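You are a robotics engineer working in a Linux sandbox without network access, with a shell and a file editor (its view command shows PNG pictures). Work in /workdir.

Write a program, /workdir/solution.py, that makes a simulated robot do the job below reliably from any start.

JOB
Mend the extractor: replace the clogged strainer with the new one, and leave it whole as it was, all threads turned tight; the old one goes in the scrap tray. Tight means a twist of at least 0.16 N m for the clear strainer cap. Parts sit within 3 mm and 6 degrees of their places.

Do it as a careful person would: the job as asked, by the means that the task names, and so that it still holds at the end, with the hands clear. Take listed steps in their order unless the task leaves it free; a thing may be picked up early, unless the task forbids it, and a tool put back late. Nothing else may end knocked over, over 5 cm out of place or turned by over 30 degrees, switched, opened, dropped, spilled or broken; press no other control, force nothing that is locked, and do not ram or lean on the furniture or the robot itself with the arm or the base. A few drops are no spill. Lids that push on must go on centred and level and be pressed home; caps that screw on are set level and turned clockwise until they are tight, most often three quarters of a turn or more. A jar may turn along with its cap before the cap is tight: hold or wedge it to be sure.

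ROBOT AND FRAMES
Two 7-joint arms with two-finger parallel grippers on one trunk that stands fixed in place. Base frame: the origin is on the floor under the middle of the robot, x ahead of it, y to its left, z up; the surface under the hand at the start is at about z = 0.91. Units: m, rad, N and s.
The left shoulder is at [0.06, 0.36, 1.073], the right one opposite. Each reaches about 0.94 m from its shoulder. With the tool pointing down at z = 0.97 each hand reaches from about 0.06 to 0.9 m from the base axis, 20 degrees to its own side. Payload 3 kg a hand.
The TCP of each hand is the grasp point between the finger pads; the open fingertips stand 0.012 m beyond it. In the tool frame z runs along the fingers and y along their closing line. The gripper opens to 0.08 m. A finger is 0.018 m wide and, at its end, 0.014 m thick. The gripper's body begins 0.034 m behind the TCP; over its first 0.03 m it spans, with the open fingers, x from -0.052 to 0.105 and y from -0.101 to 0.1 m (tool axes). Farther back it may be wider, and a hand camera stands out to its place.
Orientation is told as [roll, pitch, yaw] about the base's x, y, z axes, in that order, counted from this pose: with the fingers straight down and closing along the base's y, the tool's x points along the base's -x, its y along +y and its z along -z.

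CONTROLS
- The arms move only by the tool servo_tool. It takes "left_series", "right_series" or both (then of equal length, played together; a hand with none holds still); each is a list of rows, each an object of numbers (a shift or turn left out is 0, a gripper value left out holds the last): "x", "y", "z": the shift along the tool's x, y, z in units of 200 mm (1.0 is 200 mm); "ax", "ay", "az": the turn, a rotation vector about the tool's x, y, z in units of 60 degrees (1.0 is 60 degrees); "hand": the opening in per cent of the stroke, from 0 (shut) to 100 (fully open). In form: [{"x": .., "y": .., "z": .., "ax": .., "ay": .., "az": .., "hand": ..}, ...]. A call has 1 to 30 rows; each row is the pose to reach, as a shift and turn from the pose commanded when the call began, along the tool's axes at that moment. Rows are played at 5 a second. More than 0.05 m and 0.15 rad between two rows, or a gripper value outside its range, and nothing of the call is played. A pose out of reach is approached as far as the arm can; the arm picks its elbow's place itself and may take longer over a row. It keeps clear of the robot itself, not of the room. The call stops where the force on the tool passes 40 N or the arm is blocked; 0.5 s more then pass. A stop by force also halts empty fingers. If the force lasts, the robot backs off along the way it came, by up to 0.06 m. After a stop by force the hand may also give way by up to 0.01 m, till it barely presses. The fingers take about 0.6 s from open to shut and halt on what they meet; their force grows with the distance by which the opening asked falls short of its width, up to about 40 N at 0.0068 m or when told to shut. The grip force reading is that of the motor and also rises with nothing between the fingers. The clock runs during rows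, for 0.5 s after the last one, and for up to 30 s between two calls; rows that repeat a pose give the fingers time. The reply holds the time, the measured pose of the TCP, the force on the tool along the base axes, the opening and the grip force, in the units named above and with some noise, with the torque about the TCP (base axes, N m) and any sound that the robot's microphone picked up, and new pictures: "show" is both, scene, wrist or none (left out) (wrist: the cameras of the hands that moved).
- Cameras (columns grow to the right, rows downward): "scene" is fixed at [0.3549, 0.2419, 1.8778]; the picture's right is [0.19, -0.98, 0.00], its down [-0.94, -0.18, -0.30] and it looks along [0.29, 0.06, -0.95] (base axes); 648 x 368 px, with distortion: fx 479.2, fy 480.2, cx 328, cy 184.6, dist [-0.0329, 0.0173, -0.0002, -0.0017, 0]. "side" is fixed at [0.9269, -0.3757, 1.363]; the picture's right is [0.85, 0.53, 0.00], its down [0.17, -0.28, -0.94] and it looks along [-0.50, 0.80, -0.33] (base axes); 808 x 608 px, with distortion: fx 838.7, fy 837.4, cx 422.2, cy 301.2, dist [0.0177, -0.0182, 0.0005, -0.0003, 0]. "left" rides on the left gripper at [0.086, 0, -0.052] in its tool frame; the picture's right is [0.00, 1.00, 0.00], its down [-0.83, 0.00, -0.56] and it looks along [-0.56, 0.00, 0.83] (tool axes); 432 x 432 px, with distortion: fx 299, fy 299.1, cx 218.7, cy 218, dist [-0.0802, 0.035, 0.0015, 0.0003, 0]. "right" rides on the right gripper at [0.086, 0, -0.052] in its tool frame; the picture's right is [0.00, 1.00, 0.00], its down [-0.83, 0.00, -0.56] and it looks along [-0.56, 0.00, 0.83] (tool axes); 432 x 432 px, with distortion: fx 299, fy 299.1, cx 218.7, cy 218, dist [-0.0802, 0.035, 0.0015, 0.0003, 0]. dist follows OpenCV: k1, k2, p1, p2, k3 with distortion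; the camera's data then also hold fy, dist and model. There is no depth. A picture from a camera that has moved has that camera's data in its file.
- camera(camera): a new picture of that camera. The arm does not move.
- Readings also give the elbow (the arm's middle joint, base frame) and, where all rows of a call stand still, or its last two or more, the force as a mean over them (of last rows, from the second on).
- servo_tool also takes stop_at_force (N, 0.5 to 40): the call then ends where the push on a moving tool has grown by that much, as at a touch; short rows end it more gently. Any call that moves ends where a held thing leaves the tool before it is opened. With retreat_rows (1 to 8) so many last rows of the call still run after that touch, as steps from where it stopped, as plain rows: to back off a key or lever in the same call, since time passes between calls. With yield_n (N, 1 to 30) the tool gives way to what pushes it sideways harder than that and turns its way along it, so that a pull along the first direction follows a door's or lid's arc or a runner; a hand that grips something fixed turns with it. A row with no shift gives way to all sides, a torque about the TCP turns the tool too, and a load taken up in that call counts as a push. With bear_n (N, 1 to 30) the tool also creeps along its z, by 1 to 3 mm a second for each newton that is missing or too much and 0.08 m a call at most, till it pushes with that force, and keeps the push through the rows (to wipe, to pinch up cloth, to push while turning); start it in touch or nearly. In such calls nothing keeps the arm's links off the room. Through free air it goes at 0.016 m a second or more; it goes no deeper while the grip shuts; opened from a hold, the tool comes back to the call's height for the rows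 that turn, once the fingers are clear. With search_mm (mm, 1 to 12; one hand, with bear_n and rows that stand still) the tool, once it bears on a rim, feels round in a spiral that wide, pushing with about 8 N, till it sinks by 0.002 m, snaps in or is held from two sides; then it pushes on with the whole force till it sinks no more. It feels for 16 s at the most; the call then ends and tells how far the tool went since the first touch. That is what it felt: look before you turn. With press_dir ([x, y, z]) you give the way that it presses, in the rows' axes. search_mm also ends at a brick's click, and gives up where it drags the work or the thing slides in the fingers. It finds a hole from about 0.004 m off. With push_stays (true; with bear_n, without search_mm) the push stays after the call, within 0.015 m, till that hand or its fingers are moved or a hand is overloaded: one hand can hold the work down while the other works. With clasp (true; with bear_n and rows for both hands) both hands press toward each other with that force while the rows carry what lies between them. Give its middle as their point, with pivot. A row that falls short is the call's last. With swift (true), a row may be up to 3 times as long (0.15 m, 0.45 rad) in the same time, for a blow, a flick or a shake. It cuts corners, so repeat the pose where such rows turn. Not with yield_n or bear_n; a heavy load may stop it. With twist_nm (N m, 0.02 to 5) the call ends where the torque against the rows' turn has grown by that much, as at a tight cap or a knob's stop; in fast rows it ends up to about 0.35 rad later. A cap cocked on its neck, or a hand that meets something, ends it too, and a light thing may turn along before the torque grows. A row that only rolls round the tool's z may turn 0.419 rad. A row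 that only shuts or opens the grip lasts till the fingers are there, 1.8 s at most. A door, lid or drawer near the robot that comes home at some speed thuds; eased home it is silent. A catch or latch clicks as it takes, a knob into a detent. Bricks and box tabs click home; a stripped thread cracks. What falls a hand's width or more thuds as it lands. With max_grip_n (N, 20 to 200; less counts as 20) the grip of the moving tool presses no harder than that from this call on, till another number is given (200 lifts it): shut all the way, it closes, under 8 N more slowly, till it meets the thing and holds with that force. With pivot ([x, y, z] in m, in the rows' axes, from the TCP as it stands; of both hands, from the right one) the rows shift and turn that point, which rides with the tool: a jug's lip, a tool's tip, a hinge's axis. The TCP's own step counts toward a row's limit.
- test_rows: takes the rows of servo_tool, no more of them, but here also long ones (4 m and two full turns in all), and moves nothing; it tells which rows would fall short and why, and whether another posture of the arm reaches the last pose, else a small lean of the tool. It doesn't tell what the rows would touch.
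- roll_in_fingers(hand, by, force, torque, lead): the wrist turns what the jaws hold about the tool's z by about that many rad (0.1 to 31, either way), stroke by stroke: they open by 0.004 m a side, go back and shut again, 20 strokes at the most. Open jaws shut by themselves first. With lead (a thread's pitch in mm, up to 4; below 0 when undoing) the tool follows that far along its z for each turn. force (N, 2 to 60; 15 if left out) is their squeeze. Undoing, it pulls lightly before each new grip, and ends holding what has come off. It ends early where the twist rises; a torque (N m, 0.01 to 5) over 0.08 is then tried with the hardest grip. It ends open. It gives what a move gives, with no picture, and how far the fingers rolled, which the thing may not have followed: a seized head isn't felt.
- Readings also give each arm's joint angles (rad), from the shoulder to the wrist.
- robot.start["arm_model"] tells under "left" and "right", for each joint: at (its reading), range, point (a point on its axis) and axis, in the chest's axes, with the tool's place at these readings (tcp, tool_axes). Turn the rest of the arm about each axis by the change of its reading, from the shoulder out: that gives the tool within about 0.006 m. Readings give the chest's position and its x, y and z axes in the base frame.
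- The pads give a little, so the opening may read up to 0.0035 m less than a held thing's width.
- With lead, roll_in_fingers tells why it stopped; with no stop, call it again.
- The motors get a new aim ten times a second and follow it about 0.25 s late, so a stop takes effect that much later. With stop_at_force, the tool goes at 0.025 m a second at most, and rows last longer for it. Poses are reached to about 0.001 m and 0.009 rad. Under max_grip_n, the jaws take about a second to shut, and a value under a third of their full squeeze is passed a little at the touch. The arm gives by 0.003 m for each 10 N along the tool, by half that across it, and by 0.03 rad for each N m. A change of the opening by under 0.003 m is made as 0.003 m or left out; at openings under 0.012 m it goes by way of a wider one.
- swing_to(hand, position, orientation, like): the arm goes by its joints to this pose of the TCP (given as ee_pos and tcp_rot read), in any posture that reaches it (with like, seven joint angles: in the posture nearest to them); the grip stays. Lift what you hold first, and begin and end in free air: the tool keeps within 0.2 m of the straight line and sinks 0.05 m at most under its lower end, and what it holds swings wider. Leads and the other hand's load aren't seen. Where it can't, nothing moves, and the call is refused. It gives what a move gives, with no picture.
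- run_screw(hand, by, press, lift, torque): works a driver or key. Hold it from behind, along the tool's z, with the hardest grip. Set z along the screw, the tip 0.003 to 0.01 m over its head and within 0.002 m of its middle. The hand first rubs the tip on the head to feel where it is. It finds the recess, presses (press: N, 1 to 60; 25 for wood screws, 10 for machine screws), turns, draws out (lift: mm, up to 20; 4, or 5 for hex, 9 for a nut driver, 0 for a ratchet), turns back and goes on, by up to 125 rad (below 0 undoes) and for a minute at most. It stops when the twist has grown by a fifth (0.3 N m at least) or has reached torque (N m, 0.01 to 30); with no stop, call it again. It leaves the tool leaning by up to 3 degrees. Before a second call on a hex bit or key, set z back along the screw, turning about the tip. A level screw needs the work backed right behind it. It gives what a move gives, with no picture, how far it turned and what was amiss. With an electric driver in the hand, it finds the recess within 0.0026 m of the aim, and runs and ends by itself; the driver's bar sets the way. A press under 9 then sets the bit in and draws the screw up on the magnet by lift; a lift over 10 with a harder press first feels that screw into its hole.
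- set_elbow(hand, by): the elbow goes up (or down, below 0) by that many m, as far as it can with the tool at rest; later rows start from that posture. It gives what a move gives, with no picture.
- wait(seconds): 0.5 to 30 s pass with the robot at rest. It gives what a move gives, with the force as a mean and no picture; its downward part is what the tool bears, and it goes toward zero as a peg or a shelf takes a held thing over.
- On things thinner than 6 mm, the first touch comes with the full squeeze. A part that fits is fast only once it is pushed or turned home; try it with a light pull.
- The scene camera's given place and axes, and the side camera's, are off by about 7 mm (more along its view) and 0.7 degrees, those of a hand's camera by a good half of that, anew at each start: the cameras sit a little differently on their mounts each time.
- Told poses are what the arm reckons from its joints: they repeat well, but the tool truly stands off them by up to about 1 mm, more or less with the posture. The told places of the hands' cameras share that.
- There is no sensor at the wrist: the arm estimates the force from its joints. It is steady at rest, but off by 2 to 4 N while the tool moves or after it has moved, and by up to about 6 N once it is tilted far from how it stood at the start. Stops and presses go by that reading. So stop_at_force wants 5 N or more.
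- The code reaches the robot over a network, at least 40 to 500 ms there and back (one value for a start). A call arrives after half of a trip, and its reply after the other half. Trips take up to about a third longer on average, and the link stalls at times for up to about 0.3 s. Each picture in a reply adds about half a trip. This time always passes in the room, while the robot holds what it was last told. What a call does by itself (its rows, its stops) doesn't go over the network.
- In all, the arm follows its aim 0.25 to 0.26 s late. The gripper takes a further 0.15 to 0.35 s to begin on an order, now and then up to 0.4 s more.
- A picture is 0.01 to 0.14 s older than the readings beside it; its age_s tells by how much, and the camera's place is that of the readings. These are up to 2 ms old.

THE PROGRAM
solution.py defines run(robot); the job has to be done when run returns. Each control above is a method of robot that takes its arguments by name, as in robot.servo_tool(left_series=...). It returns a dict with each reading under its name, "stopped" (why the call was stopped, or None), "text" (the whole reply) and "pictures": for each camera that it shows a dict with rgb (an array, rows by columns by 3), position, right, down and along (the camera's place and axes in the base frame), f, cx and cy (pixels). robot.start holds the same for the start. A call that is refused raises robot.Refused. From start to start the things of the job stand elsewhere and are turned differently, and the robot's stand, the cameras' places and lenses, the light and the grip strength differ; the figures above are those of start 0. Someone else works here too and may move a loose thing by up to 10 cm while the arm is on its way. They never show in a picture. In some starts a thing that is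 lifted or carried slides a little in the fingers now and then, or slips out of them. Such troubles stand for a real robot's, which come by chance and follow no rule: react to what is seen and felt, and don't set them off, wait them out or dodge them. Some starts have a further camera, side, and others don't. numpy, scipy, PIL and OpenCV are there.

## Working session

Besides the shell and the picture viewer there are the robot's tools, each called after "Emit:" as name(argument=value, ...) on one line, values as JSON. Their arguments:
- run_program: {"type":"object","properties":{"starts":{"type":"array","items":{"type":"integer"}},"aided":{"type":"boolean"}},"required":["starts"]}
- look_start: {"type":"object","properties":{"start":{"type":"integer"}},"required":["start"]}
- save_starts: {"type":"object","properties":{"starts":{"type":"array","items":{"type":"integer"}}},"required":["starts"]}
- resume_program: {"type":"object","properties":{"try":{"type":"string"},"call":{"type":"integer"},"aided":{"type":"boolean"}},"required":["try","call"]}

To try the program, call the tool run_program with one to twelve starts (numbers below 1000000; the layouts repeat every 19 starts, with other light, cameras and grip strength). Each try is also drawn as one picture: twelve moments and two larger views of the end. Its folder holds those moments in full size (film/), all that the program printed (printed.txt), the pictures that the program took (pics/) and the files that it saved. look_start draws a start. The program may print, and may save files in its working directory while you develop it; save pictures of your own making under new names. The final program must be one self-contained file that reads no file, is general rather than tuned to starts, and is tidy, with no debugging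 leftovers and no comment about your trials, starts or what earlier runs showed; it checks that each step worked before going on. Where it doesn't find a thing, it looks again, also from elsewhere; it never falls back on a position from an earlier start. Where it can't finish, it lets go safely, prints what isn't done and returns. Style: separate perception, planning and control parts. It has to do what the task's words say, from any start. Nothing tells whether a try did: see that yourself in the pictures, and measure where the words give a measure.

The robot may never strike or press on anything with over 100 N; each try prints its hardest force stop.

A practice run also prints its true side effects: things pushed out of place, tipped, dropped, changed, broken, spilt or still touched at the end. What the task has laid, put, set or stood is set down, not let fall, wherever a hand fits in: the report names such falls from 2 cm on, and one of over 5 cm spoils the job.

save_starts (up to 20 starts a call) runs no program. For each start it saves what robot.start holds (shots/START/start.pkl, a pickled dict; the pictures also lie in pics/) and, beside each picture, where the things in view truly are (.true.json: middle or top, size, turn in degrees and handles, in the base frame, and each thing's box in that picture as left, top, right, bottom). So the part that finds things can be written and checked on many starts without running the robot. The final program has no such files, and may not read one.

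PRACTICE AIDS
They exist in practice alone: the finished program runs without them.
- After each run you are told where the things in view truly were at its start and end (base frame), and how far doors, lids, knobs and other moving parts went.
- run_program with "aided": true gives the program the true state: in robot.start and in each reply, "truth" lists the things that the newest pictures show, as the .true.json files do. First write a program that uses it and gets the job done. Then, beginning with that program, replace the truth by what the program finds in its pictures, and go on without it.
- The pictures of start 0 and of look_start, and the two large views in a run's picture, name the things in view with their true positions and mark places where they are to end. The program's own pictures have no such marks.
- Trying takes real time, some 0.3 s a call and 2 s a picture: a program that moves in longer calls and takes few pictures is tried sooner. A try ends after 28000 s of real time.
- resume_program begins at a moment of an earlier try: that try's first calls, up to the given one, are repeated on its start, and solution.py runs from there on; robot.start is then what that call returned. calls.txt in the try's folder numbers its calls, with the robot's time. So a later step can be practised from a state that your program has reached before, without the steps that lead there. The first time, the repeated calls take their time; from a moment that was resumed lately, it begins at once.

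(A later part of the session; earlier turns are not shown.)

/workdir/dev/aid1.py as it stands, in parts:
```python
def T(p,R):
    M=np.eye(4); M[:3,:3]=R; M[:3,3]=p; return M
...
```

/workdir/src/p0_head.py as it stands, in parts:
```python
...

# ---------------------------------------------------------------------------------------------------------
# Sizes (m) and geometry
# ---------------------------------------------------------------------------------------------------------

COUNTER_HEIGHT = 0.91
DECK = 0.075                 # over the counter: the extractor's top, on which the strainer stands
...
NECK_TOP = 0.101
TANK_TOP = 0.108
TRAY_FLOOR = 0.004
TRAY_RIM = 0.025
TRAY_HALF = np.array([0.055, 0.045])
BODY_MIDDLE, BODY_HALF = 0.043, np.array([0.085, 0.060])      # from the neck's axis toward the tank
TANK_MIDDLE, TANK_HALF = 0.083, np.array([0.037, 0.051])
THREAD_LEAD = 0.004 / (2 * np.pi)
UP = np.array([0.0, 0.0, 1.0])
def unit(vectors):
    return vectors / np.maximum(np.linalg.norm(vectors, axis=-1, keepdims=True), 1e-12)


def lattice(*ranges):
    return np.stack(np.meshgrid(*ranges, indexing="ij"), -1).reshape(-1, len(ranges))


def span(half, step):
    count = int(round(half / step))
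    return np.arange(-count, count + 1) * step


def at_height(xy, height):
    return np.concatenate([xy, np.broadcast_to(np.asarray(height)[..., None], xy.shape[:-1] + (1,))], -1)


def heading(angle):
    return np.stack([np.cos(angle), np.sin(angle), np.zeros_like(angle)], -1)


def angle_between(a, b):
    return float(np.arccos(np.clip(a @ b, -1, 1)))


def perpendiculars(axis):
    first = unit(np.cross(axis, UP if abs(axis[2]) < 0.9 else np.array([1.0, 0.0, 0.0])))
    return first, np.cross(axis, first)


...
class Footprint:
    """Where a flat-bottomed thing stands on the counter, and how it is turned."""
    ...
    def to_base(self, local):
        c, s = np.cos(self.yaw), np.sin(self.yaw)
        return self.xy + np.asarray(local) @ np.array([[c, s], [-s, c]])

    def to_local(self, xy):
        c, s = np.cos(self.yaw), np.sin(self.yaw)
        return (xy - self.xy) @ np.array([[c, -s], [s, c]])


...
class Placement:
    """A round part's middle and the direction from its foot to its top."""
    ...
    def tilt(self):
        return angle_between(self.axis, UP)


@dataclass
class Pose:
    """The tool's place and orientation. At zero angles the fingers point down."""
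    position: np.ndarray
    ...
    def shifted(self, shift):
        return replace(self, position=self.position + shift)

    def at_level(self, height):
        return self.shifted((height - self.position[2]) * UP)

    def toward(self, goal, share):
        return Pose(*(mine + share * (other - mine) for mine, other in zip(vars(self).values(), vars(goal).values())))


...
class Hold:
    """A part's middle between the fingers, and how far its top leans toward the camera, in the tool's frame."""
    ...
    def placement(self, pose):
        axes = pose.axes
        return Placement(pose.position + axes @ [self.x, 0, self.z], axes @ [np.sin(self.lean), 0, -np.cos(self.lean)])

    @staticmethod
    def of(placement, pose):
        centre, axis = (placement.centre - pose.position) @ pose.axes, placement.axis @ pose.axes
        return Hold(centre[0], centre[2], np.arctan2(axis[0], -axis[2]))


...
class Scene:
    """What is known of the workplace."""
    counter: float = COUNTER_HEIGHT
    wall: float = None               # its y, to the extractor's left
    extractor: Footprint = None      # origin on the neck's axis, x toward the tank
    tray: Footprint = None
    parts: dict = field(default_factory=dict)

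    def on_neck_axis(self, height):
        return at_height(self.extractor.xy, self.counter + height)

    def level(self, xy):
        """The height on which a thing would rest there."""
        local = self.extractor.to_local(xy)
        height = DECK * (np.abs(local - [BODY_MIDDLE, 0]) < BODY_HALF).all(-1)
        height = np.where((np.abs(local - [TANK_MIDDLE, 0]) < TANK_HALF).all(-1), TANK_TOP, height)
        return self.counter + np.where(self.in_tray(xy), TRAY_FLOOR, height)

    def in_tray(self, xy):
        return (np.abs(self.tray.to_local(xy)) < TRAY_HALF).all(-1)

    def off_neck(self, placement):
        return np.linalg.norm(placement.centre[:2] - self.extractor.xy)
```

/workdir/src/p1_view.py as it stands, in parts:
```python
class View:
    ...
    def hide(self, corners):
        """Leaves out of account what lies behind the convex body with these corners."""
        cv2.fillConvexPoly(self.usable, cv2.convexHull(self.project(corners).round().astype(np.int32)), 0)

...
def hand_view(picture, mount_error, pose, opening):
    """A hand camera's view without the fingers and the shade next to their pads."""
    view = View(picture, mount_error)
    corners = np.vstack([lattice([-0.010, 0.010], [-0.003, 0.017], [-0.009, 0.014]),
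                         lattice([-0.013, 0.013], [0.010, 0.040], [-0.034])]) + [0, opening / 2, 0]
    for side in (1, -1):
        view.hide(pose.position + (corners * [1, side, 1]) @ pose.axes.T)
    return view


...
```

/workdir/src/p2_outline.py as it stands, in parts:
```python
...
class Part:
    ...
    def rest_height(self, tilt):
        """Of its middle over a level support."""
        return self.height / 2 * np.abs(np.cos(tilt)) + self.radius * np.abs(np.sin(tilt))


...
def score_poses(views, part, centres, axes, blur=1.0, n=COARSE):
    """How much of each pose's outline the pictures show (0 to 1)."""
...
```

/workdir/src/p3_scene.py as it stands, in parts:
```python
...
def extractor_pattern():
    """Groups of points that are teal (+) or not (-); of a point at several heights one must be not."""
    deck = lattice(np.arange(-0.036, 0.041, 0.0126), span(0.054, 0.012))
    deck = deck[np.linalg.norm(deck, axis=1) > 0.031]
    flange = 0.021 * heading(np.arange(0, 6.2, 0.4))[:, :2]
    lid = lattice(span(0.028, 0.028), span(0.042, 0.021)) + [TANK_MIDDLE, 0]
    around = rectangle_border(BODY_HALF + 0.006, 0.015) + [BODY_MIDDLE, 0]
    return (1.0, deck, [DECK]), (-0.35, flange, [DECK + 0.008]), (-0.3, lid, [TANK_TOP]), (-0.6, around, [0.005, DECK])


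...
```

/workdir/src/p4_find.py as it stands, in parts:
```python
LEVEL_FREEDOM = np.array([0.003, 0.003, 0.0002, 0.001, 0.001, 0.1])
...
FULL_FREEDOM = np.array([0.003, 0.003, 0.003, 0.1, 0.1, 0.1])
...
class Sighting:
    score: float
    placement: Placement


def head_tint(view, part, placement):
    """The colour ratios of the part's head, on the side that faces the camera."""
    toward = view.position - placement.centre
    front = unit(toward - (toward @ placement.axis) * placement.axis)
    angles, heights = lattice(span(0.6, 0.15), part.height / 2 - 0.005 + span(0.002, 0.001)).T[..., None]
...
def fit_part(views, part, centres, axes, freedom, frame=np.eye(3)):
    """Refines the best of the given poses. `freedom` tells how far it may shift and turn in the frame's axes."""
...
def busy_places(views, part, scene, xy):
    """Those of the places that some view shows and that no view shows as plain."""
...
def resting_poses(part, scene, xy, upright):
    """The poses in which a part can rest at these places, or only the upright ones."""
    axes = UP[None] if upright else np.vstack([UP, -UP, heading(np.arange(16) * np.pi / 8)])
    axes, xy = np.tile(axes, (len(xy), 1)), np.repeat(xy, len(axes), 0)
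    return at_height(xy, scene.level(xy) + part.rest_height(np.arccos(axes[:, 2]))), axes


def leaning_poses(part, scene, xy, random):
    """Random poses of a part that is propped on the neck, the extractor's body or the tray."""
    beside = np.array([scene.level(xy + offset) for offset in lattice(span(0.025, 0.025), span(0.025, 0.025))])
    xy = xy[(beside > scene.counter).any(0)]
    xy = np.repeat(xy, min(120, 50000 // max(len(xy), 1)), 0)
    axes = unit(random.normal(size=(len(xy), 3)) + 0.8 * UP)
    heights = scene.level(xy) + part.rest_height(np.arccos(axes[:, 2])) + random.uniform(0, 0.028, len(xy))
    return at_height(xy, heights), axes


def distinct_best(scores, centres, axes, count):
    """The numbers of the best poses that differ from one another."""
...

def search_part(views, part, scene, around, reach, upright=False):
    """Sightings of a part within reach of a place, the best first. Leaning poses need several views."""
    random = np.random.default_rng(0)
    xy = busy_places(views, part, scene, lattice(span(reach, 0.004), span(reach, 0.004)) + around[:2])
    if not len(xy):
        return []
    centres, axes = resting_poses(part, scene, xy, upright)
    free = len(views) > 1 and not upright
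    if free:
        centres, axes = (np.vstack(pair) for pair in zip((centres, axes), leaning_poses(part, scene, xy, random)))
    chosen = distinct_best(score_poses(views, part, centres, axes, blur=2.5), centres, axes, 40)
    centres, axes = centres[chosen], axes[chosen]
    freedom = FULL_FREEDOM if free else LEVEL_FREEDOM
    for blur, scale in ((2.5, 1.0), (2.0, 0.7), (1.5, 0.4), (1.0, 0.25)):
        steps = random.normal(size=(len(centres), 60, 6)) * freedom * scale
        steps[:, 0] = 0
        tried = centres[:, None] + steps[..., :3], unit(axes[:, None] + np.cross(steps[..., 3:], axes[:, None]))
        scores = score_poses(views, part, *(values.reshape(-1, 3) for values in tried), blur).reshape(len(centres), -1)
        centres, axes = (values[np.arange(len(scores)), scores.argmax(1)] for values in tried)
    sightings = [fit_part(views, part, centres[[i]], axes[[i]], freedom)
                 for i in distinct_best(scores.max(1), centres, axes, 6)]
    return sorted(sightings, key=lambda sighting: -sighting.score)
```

```bash
cd /workdir && python3 - <<'E'
s=open('src/p4_find.py').read()
a=s.index('def search_part')
s=s[:a]+'''def best_sightings(views, part, centres, axes, freedom):
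    """Narrows many rough poses down to a few fitted ones."""
    if not len(centres):
        return []
    random = np.random.default_rng(0)
    chosen = distinct_best(score_poses(views, part, centres, axes, blur=2.5), centres, axes, 40)
    centres, axes = centres[chosen], axes[chosen]
    for blur, scale in ((2.5, 1.0), (2.0, 0.7), (1.5, 0.4), (1.0, 0.25)):
        steps = random.normal(size=(len(centres), 60, 6)) * freedom * scale
        steps[:, 0] = 0
        tried = centres[:, None] + steps[..., :3], unit(axes[:, None] + np.cross(steps[..., 3:], axes[:, None]))
        scores = score_poses(views, part, *(values.reshape(-1, 3) for values in tried), blur).reshape(len(centres), -1)
        centres, axes = (values[np.arange(len(scores)), scores.argmax(1)] for values in tried)
    return [fit_part(views, part, centres[[i]], axes[[i]], freedom)
            for i in distinct_best(scores.max(1), centres, axes, 8)]


def search_part(views, part, scene, around, reach, upright=False):
    """Likely sightings of a part within reach of a place, the best first. Leaning takes several views to tell."""
    xy = busy_places(views, part, scene, lattice(span(reach, 0.004), span(reach, 0.004)) + around[:2])
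    sightings = best_sightings(views, part, *resting_poses(part, scene, xy, upright), LEVEL_FREEDOM)
    if len(views) > 1 and not upright:
        leaning = best_sightings(views, part, *leaning_poses(part, scene, xy), FULL_FREEDOM)
        sightings += [replace(sighting, score=sighting.score - 0.04) for sighting in leaning]
    return sorted((sighting for sighting in sightings if sighting.likely), key=lambda sighting: -sighting.score)
'''
s=s.replace("def leaning_poses(part, scene, xy, random):","def leaning_poses(part, scene, xy):").replace('''    beside = np.array([scene.level''','''    random = np.random.default_rng(0)
    beside = np.array([scene.level''')
s=s.replace('''    placement: Placement

''','''    placement: Placement

    @property
    def likely(self):
        return self.score > MIN_PART_SCORE

''',1)
s="MIN_PART_SCORE = 0.4\nMIN_HELD_SCORE = 0.3\n"+s
open('src/p4_find.py','w').write(s)
s=open('src/p3_scene.py').read()
s=s.replace('''    return (1.0, deck, [DECK]), (-0.35, flange, [DECK + 0.008]), (-0.3, lid, [TANK_TOP]), (-0.6, around, [0.005, DECK])
''','''    beside_tank = lattice(TANK_MIDDLE + span(0.03, 0.01), [-0.058, 0.058])
    return ((1.0, deck, [DECK]), (0.4, beside_tank, [DECK - 0.006]), (-0.35, flange, [DECK + 0.008]),
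            (-0.3, lid, [TANK_TOP]), (-0.6, around, [0.005, DECK]))
''')
open('src/p3_scene.py','w').write(s)
s=open('src/p0_head.py').read()
s=s.replace("    parts: dict = field(default_factory=dict)\n","    parts: dict = field(default_factory=dict)\n    bare: tuple = None               # bare points of the counter, and the bare radius round each\n")
s=s.replace('''def perpendiculars(axis):
    first = unit(np.cross(axis, UP if abs(axis[2]) < 0.9 else np.array([1.0, 0.0, 0.0])))
    return first, np.cross(axis, first)
''','''def wrapped(angle):
    return (angle + np.pi) % (2 * np.pi) - np.pi
''')
s=s.replace('''        return angle_between(self.axis, UP)
''','''        return angle_between(self.axis, UP)

    @property
    def azimuth(self):
        return np.arctan2(self.axis[1], self.axis[0])
''')
s=s.replace('''    def toward(self, goal, share):''','''    def to_base(self, points):
        return self.position + points @ self.axes.T

    def toward(self, goal, share):''')
s=s.replace('''        axes = pose.axes
        return Placement(pose.position + axes @ [self.x, 0, self.z], axes @ [np.sin(self.lean), 0, -np.cos(self.lean)])
''','''        return Placement(pose.to_base([self.x, 0, self.z]), pose.axes @ [np.sin(self.lean), 0, -np.cos(self.lean)])

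    def pose_for(self, centre, yaw, tilt=0.0):
        """The tool's pose that puts the part's middle there, with its top tilted toward the yaw's heading."""
        pose = Pose(np.zeros(3), yaw, wrapped(self.lean + tilt))
        return pose.shifted(centre - self.placement(pose).centre)
''')
s=s.replace("    def on_neck_axis(self, height):\n        return at_height(self.extractor.xy, self.counter + height)\n",
'''    def on_neck(self, part, foot):
        """A part upright on the neck's axis, with its foot that high over the counter."""
        return Placement(at_height(self.extractor.xy, self.counter + foot + part.height / 2), UP)
''')
open('src/p0_head.py','w').write(s)
s=open('src/p1_view.py').read()
s=s.replace("view.hide(pose.position + (corners * [1, side, 1]) @ pose.axes.T)","view.hide(pose.to_base(corners * [1, side, 1]))")
s='''# ---------------------------------------------------------------------------------------------------------
# Perception
# ---------------------------------------------------------------------------------------------------------

'''+s
open('src/p1_view.py','w').write(s)
E
cat > src/p6_plan.py <<'E'
# ---------------------------------------------------------------------------------------------------------
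# Planning
# ---------------------------------------------------------------------------------------------------------

SHOULDER = np.array([0.06, 0.36, 1.073])
ARM_LENGTH = 0.70            # shoulder to wrist
CAMERA_PLACE = np.array([0.086, 0.0, -0.052])
CAMERA_LOOK = np.array([-0.56, 0.0, 0.83])
YAWS = np.arange(-3.2, 1.91, 0.1)
EASY_YAW = 0.2
MAX_PITCH = 1.25
GRIP_DEPTH = 0.011           # of the TCP under a part's end
APPROACH = 0.034             # the last stretch of a descent, which is made by touch
TRAVEL_HEIGHT = 0.07         # of the fingers or their load over the counter
ROOMY, TIGHT = 0.022, 0.002  # clearances
CALIBRATION_POSES = (Pose(np.array([0.0, 0.0, 0.22]), -1.3), Pose(np.array([-0.01, -0.01, 0.19]), -0.6),
                     Pose(np.array([-0.03, -0.05, 0.25]), 0.0, -0.15, 0.3), Pose(np.array([0.02, 0.0, 0.21]), 0.0, 0.35),
                     Pose(np.array([0.0, -0.01, 0.24]), 0.9), Pose(np.array([0.0, 0.0, 0.22]), 1.84),
                     Pose(np.array([0.0, 0.0, 0.175]), 1.3))          # from the counter under the neck


def opening_for(part):
    return 2 * part.radius + 0.024


def hand_points(opening):
    """Points on the gripper's body, camera and fingers, in the tool's frame."""
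    palm = lattice(span(0.033, 0.0165), span(0.102, 0.0146), [-0.034, -0.1])
    camera = lattice(np.linspace(-0.054, 0.107, 12), span(0.025, 0.025), [-0.036, -0.08])
    finger = np.vstack([lattice(span(0.009, 0.009), [0, 0.007, 0.014], [0.012, -0.008]),
                        lattice([-0.011, 0.011], [0.008, 0.028], [-0.025])]) + [0, opening / 2, 0]
    return np.vstack([palm, camera, finger, finger * [1, -1, 1]])


def load_points(part, hold):
    """Points round both ends of a held part, in the tool's frame."""
    axis, across = np.array([[np.sin(hold.lean), 0, -np.cos(hold.lean)], [np.cos(hold.lean), 0, np.sin(hold.lean)]])
    angles, ends = lattice(np.arange(8) * np.pi / 4, [-0.5, 0.5]).T[..., None]
    rim = np.cos(angles) * across + np.sin(angles) * [0, 1, 0]
    return [hold.x, 0, hold.z] + ends * part.height * axis + part.radius * rim


def wrist_place(pose):
    """The wrist's joint stands behind the tool and off its axis, toward the shoulder."""
    along = pose.axes[:, 2]
    behind = pose.position - 0.21 * along
    inward = unit((SHOULDER - behind) * [1, 1, 0])
    return behind + 0.088 * unit(inward - (inward @ along) * (along - UP) / (1 - along[2]))


def within_reach(pose):
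    return np.linalg.norm(wrist_place(pose) - SHOULDER) < ARM_LENGTH


def obstacles(scene, without):
    """Boxes as footprint, half sizes and top."""
    def box(frame, middle, half, height):
        return Footprint(frame.to_base(middle), frame.yaw), np.array(half), scene.counter + height

    if scene.extractor:
        yield box(scene.extractor, [BODY_MIDDLE, 0], BODY_HALF, DECK)
        yield box(scene.extractor, [TANK_MIDDLE, 0], TANK_HALF, TANK_TOP)
        yield box(scene.extractor, [0, 0], [0.022, 0.022], NECK_TOP)
    if scene.tray:
        yield box(scene.tray, [0, 0], TRAY_HALF, TRAY_FLOOR)
        for side in (1, -1):
            yield box(scene.tray, [side * (TRAY_HALF[0] - 0.003), 0], [0.003, TRAY_HALF[1]], TRAY_RIM)
            yield box(scene.tray, [0, side * (TRAY_HALF[1] - 0.003)], [TRAY_HALF[0], 0.003], TRAY_RIM)
    for part, placement in scene.parts.items():
        if part not in without:
            half = [part.rest_height(placement.tilt + np.pi / 2), part.radius]
            yield (Footprint(placement.centre[:2], placement.azimuth), np.array(half),
                   placement.centre[2] + part.rest_height(placement.tilt))


def gaps(scene, points, without=(), vertical=2.0):
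    """How far points keep from everything. Heights are known best, so they count `vertical` times."""
    nearest = np.minimum(vertical * (points[..., 2] - scene.counter), scene.wall - points[..., 1])
    for footprint, half, top in obstacles(scene, without):
        beyond = np.concatenate([np.abs(footprint.to_local(points[..., :2])) - half,
                                 vertical * (points[..., 2:] - top)], -1)
        nearest = np.minimum(nearest, np.linalg.norm(np.maximum(beyond, 0), axis=-1) + np.minimum(beyond.max(-1), 0))
    return nearest


def clearances(scene, poses, points, without=()):
    """For each pose, how far the tool's points and the wrist keep from everything."""
    tool = gaps(scene, np.array([pose.to_base(points) for pose in poses]), without).min(1)
    wrist = gaps(scene, np.array([wrist_place(pose) for pose in poses]), without, 1.0) - 0.065
    return np.minimum(tool, wrist)


def ranked(scene, poses, costs, points, without=()):
    """The clear poses within reach that differ from one another, the cheapest and roomiest first."""
    usable = [i for i, pose in enumerate(poses) if within_reach(pose) and within_reach(pose.shifted(0.08 * UP))]
    if not usable:
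        return []
    room = clearances(scene, [poses[i] for i in usable], points, without)
    chosen = []
    for k in np.argsort(np.array(costs)[usable] + 2 * np.maximum(0.008 - room, 0) - np.minimum(room, ROOMY)):
        pose = poses[usable[k]]
        if room[k] > TIGHT and all(abs(pose.yaw - other.yaw) + abs(pose.pitch - other.pitch) > 0.29 for other in chosen):
            chosen.append(pose)
    return chosen


def between(start, goal, step, turn):
    """Even steps from one pose to another, without the first."""
    angle = np.linalg.norm([goal.yaw - start.yaw, goal.pitch - start.pitch, goal.roll - start.roll])
    count = int(max(1, np.ceil(np.linalg.norm(goal.position - start.position) / step), np.ceil(angle / turn)))
    return [start.toward(goal, (i + 1) / count) for i in range(count)]


def through(corners, step=0.03, turn=0.11):
    return [pose for start, goal in zip(corners, corners[1:]) for pose in between(start, goal, step, turn)]


def orbit(pose, xy, angle, turn):
    """Poses that follow the cap's thread about a vertical axis; a positive angle undoes it."""
    count = int(np.ceil(abs(angle) / turn))
    return [replace(pose, yaw=pose.yaw + done, position=at_height(Footprint(xy, done).to_base(pose.position[:2] - xy),
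                                                                  pose.position[2] + THREAD_LEAD * done))
            for done in angle * np.arange(1, count + 1) / count]


def route(scene, start, goal, points):
    """Corners of a way up, across and down, as low as is roomy and, if need be, bent away from the wall."""
    lowest = min(replace(pose, position=np.zeros(3)).to_base(points)[:, 2].min() for pose in (start, goal))
    floor = max(start.position[2], goal.position[2], scene.counter + TRAVEL_HEIGHT - lowest)
    best, best_room = None, -np.inf
    for rise, dodge in sorted(lattice(np.arange(0, 0.15, 0.01), [0, 0.05, 0.11]).tolist(), key=sum):
        first, last = start.at_level(floor + rise), goal.at_level(floor + rise)
        across = [first, last]
        if dodge:
            across[1:1] = [pose.shifted([0, -dodge, 0]) for pose in (first, last)]
        room = clearances(scene, [first] + through(across, 0.012, 0.15), points).min()
        if room > best_room + 0.001:
            best, best_room = across, room
        if room >= ROOMY:
            break
    return [start] + best + [goal]


def viewpoint(target, distance, yaw, pitch):
    """The pose from which the hand's camera looks at a target."""
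    pose = Pose(np.zeros(3), yaw, pitch)
    return pose.shifted(target - pose.to_base(CAMERA_PLACE + distance * CAMERA_LOOK))


def viewpoints_round(scene, target):
    """Three clear poses that look at a target from different sides."""
    poses = [viewpoint(target, distance, yaw, pitch)
             for distance, yaw, pitch in lattice([0.2, 0.26, 0.34], np.arange(-1.8, 1.81, 0.3), [0.2, 0, -0.25, -0.5])]
    room = clearances(scene, poses, hand_points(0.08))
    poses = [pose for pose, gap in zip(poses, room) if gap > ROOMY and within_reach(pose)]
    chosen = []

    def merit(pose):
        eye = pose.to_base(CAMERA_PLACE) - target
        apart = min([angle_between(unit(eye), unit(other.to_base(CAMERA_PLACE) - target)) for other in chosen] + [0.8])
        return apart - 2 * np.linalg.norm(eye) - 0.3 * abs(pose.pitch) - 0.02 * abs(pose.yaw - EASY_YAW)

    while poses and len(chosen) < 3:
        chosen.append(max(poses, key=merit))
    return sorted(chosen, key=lambda pose: pose.yaw)


def stances(part):
    """Tilts in which a part can be set down, each with its cost; a slightly tilted one rocks back upright."""
    rocking = 0.4 * np.arctan2(part.radius, part.height / 2)
    price = 0.0 if part is OLD else 0.3
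    return ((0.0, 0.0), (rocking, 0.03), (-rocking, 0.03), (np.pi / 2, price), (-np.pi / 2, price), (np.pi, 2 * price))


def set_down_cost(part, hold):
    """The cost of the best stance that this hold allows on a bare counter."""
    costs = [1.0]
    for tilt, cost in stances(part):
        pose = hold.pose_for(part.rest_height(tilt) * UP, 0.0, tilt)
        if abs(pose.pitch) < MAX_PITCH and pose.to_base(hand_points(opening_for(part)))[:, 2].min() > 0.004:
            costs.append(cost + 0.02 * abs(pose.pitch))
    return min(costs)


def grasps(scene, part, opening):
    """Poses that take a part by its wall, near its upper end, and allow it to be stood up as far as may be."""
    placement = scene.parts[part]
    end = 1 if placement.tilt < 2.2 else -1
    point = placement.centre + end * (part.height / 2 - GRIP_DEPTH) * placement.axis
    if np.sin(placement.tilt) < 0.12:
        families = [YAWS]
    else:
        yaws = placement.azimuth + np.pi * np.arange(-2, 2)
        families = [[yaw] for yaw in yaws if YAWS[0] <= yaw <= YAWS[-1]]
        point = point + 0.004 * np.sin(placement.tilt) * UP
    poses, costs = [], []
    for yaws in families:
        for pitch in span(1.2, 0.1):
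            cost = set_down_cost(part, Hold.of(placement, Pose(point, yaws[0], pitch))) + 0.03 * abs(pitch)
            poses += [Pose(point, yaw, pitch) for yaw in yaws]
            costs += [cost + 0.002 * abs(yaw - EASY_YAW) for yaw in yaws]
    return ranked(scene, poses, costs, hand_points(opening), without=[part])


def set_down_poses(scene, part, hold, xy):
    """Poses that leave a held part at rest there; lying, it is turned so that it is easily taken again."""
    poses, costs = [], []
    for tilt, cost in stances(part):
        centre = at_height(xy, scene.level(xy) + part.rest_height(tilt))
        for yaw in YAWS:
            pose = hold.pose_for(centre, yaw, tilt)
            if abs(pose.pitch) < MAX_PITCH:
                poses.append(pose)
                costs.append(cost + 0.03 * abs(pose.pitch) + 0.002 * abs(yaw - (1.5 if tilt > 1 else EASY_YAW)))
    return ranked(scene, poses, costs, hand_points(opening_for(part)))


def free_spots(scene, part):
    """Bare places near the extractor where a part can be put aside, the best first."""
    xy, bare = scene.bare
    room = np.minimum(bare, gaps(scene, at_height(xy, scene.counter + 0.02), vertical=10.0))
    for other in scene.parts.values():
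        room = np.minimum(room, np.linalg.norm(xy - other.centre[:2], axis=1) - 0.03)
    room = np.where(scene.in_tray(xy), 0, room)
    stretch = np.linalg.norm(xy - SHOULDER[:2], axis=1)
    costs = (np.linalg.norm(xy - scene.extractor.xy, axis=1) - 6 * np.minimum(room, 0.07)
             + 3 * np.maximum(stretch - 0.68, 0))
    left, spots = [i for i in np.argsort(costs) if room[i] > part.radius + 0.012], []
    while len(left) and len(spots) < 8:
        spots.append(xy[left[0]])
        left = np.array(left)[np.linalg.norm(xy[left] - spots[-1], axis=1) > 0.05]
    return spots
E
cat > src/p7_arm.py <<'E'
# ---------------------------------------------------------------------------------------------------------
# Control
# ---------------------------------------------------------------------------------------------------------

class Setback(Exception):
    """Something went wrong that is worth another try."""


class Arm:
    """One arm, moved by poses in the base frame."""

    def __init__(self, robot, side):
        self.robot, self.side = robot, side
        self.readings = robot.start
        self.mount_error = None

    def reading(self, name):
        return np.array(self.readings[f"{self.side}_{name}"], float)

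    @property
    def pose(self):
        roll, pitch, yaw = self.reading("tcp_rot")
        return Pose(self.reading("ee_pos"), yaw - 2 * np.pi if yaw > 2.5 else yaw, pitch, roll)

    @property
    def opening(self):
        return float(self.reading("gripper_width"))

    def series(self, poses, opening=None):
        here, rows = self.pose, []
        for pose in poses:
            shift = (pose.position - here.position) @ here.axes / 0.2
            turn = Rotation.from_matrix(here.axes.T @ pose.axes).as_rotvec() / (np.pi / 3)
            rows.append(dict(zip(("x", "y", "z", "ax", "ay", "az"), np.r_[shift, turn].tolist())))
            if opening is not None:
                rows[-1]["hand"] = 100 * opening / 0.08
        return {f"{self.side}_series": rows}

    def play(self, poses, opening=None, **options):
        """Plays poses as rows. Gives why the arm stopped early, or None."""
        count = int(np.ceil(len(poses) / 26))
        for rows in np.array_split(np.arange(len(poses)), count):
            if rows[0] and np.linalg.norm(poses[rows[0] - 1].position - self.pose.position) > 0.015:
                return "the way is out of reach"
            try:
                self.readings = self.robot.servo_tool(**self.series([poses[i] for i in rows], opening), **options)
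            except self.robot.Refused as refusal:
                return str(refusal)
            if self.readings["stopped"]:
                return self.readings["stopped"]
        return None

    def move(self, corners, opening=None, **options):
        """Goes through poses in free air."""
        stopped = self.play(through([self.pose, *corners]) + [corners[-1]], opening, **options)
        if stopped:
            raise Setback(f"the arm stopped: {stopped}")

    def settle(self, goal):
        """Takes up what a move to the goal has left over."""
        for _ in range(2):
            if not self.is_at(goal, 0.0003, 0.004):
                self.move([goal])
        if not self.is_at(goal, 0.003, 0.04):
            raise Setback("a pose is out of reach")

    def is_at(self, goal, distance, angle):
        here = self.pose
        return (np.linalg.norm(goal.position - here.position) < distance
                and Rotation.from_matrix(here.axes.T @ goal.axes).magnitude() < angle)

    def feel_toward(self, goal, force=6):
        """Goes slowly toward the goal. Tells whether something was met on the way."""
        return bool(self.play(between(self.pose, goal, 0.002, 0.02), stop_at_force=force))

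    def reaches(self, corners):
        try:
            reply = self.robot.test_rows(**self.series(through([self.pose, *corners], 0.2, 0.6)))
        except self.robot.Refused:
            return False
        return "every row is in reach" in reply["text"]

    def set_fingers(self, opening, **options):
        self.play([self.pose] * 3, opening, **options)

    def wait(self, seconds):
        self.readings = self.robot.wait(seconds=seconds)

    def look(self):
        picture = self.robot.camera(camera=self.side)["pictures"][self.side]
        return hand_view(picture, self.mount_error, self.pose, self.opening)
E
grep -n "test_rows\|reach" runs/011_start0/log.txt | cut -c1-600 | head -5; cat runs/011_start0/calls.txt | head -12 | cut -c1-200
```

```text
2:{'stopped': None, 'text': 'left hand would fall short: row 2 (row 2: the arm is stretched; short by 0.375 m and 0.0 rad; no clear posture reaches the last pose from here)', 'left hand would fall short': 'row 2 (row 2: the arm is stretched; short by 0.375 m and 0.0 rad; no clear posture reaches the last pose from here)', 'truth': [{'name': 'strainer', 'centre': [0.685, 0.184, 0.938], 'size': [0.027, 0.027, 0.056], 'yaw': 168.0, 'tilt': 0, 'foot_top_z': [0.91, 0.966]}, {'name': 'clear strainer cap', 'centre': [0.68, 0.442, 1.02], 'size': [0.05, 0.05, 0.05], 'yaw': -90.0, 'tilt': 0, 'foot_top_z
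3:{'stopped': None, 'text': 'every row is in reach', 'every row is in reach': '', 'truth': [{'name': 'strainer', 'centre': [0.685, 0.184, 0.938], 'size': [0.027, 0.027, 0.056], 'yaw': 168.0, 'tilt': 0, 'foot_top_z': [0.91, 0.966]}, {'name': 'clear strainer cap', 'centre': [0.68, 0.442, 1.02], 'size': [0.05, 0.05, 0.05], 'yaw': -90.0, 'tilt': 0, 'foot_top_z': [0.995, 1.045]}, {'name': 'clogged strainer', 'centre': [0.68, 0.442, 1.013], 'size': [0.027, 0.027, 0.056], 'yaw': -90.0, 'tilt': 0, 'foot_top_z': [0.985, 1.041]}, {'name': 'scrap', 'top': [0.607, 0.327, 0.914], 'size': [0.104, 0.084], 'y
4:{'stopped': None, 'text': 'every row is in reach', 'every row is in reach': '', 'truth': [{'name': 'strainer', 'centre': [0.685, 0.184, 0.938], 'size': [0.027, 0.027, 0.056], 'yaw': 168.0, 'tilt': 0, 'foot_top_z': [0.91, 0.966]}, {'name': 'clear strainer cap', 'centre': [0.68, 0.442, 1.02], 'size': [0.05, 0.05, 0.05], 'yaw': -90.0, 'tilt': 0, 'foot_top_z': [0.995, 1.045]}, {'name': 'clogged strainer', 'centre': [0.68, 0.442, 1.013], 'size': [0.027, 0.027, 0.056], 'yaw': -90.0, 'tilt': 0, 'foot_top_z': [0.985, 1.041]}, {'name': 'scrap', 'top': [0.607, 0.327, 0.914], 'size': [0.104, 0.084], 'y
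1 2.3 s servo_tool
2 2.5 s camera
3 2.8 s test_rows
4 3.0 s test_rows
5 3.3 s test_rows
6 5.4 s servo_tool
7 5.6 s camera
8 8.7 s servo_tool
9 9.0 s camera
10 11.0 s servo_tool
11 11.2 s camera
12 13.4 s servo_tool
```

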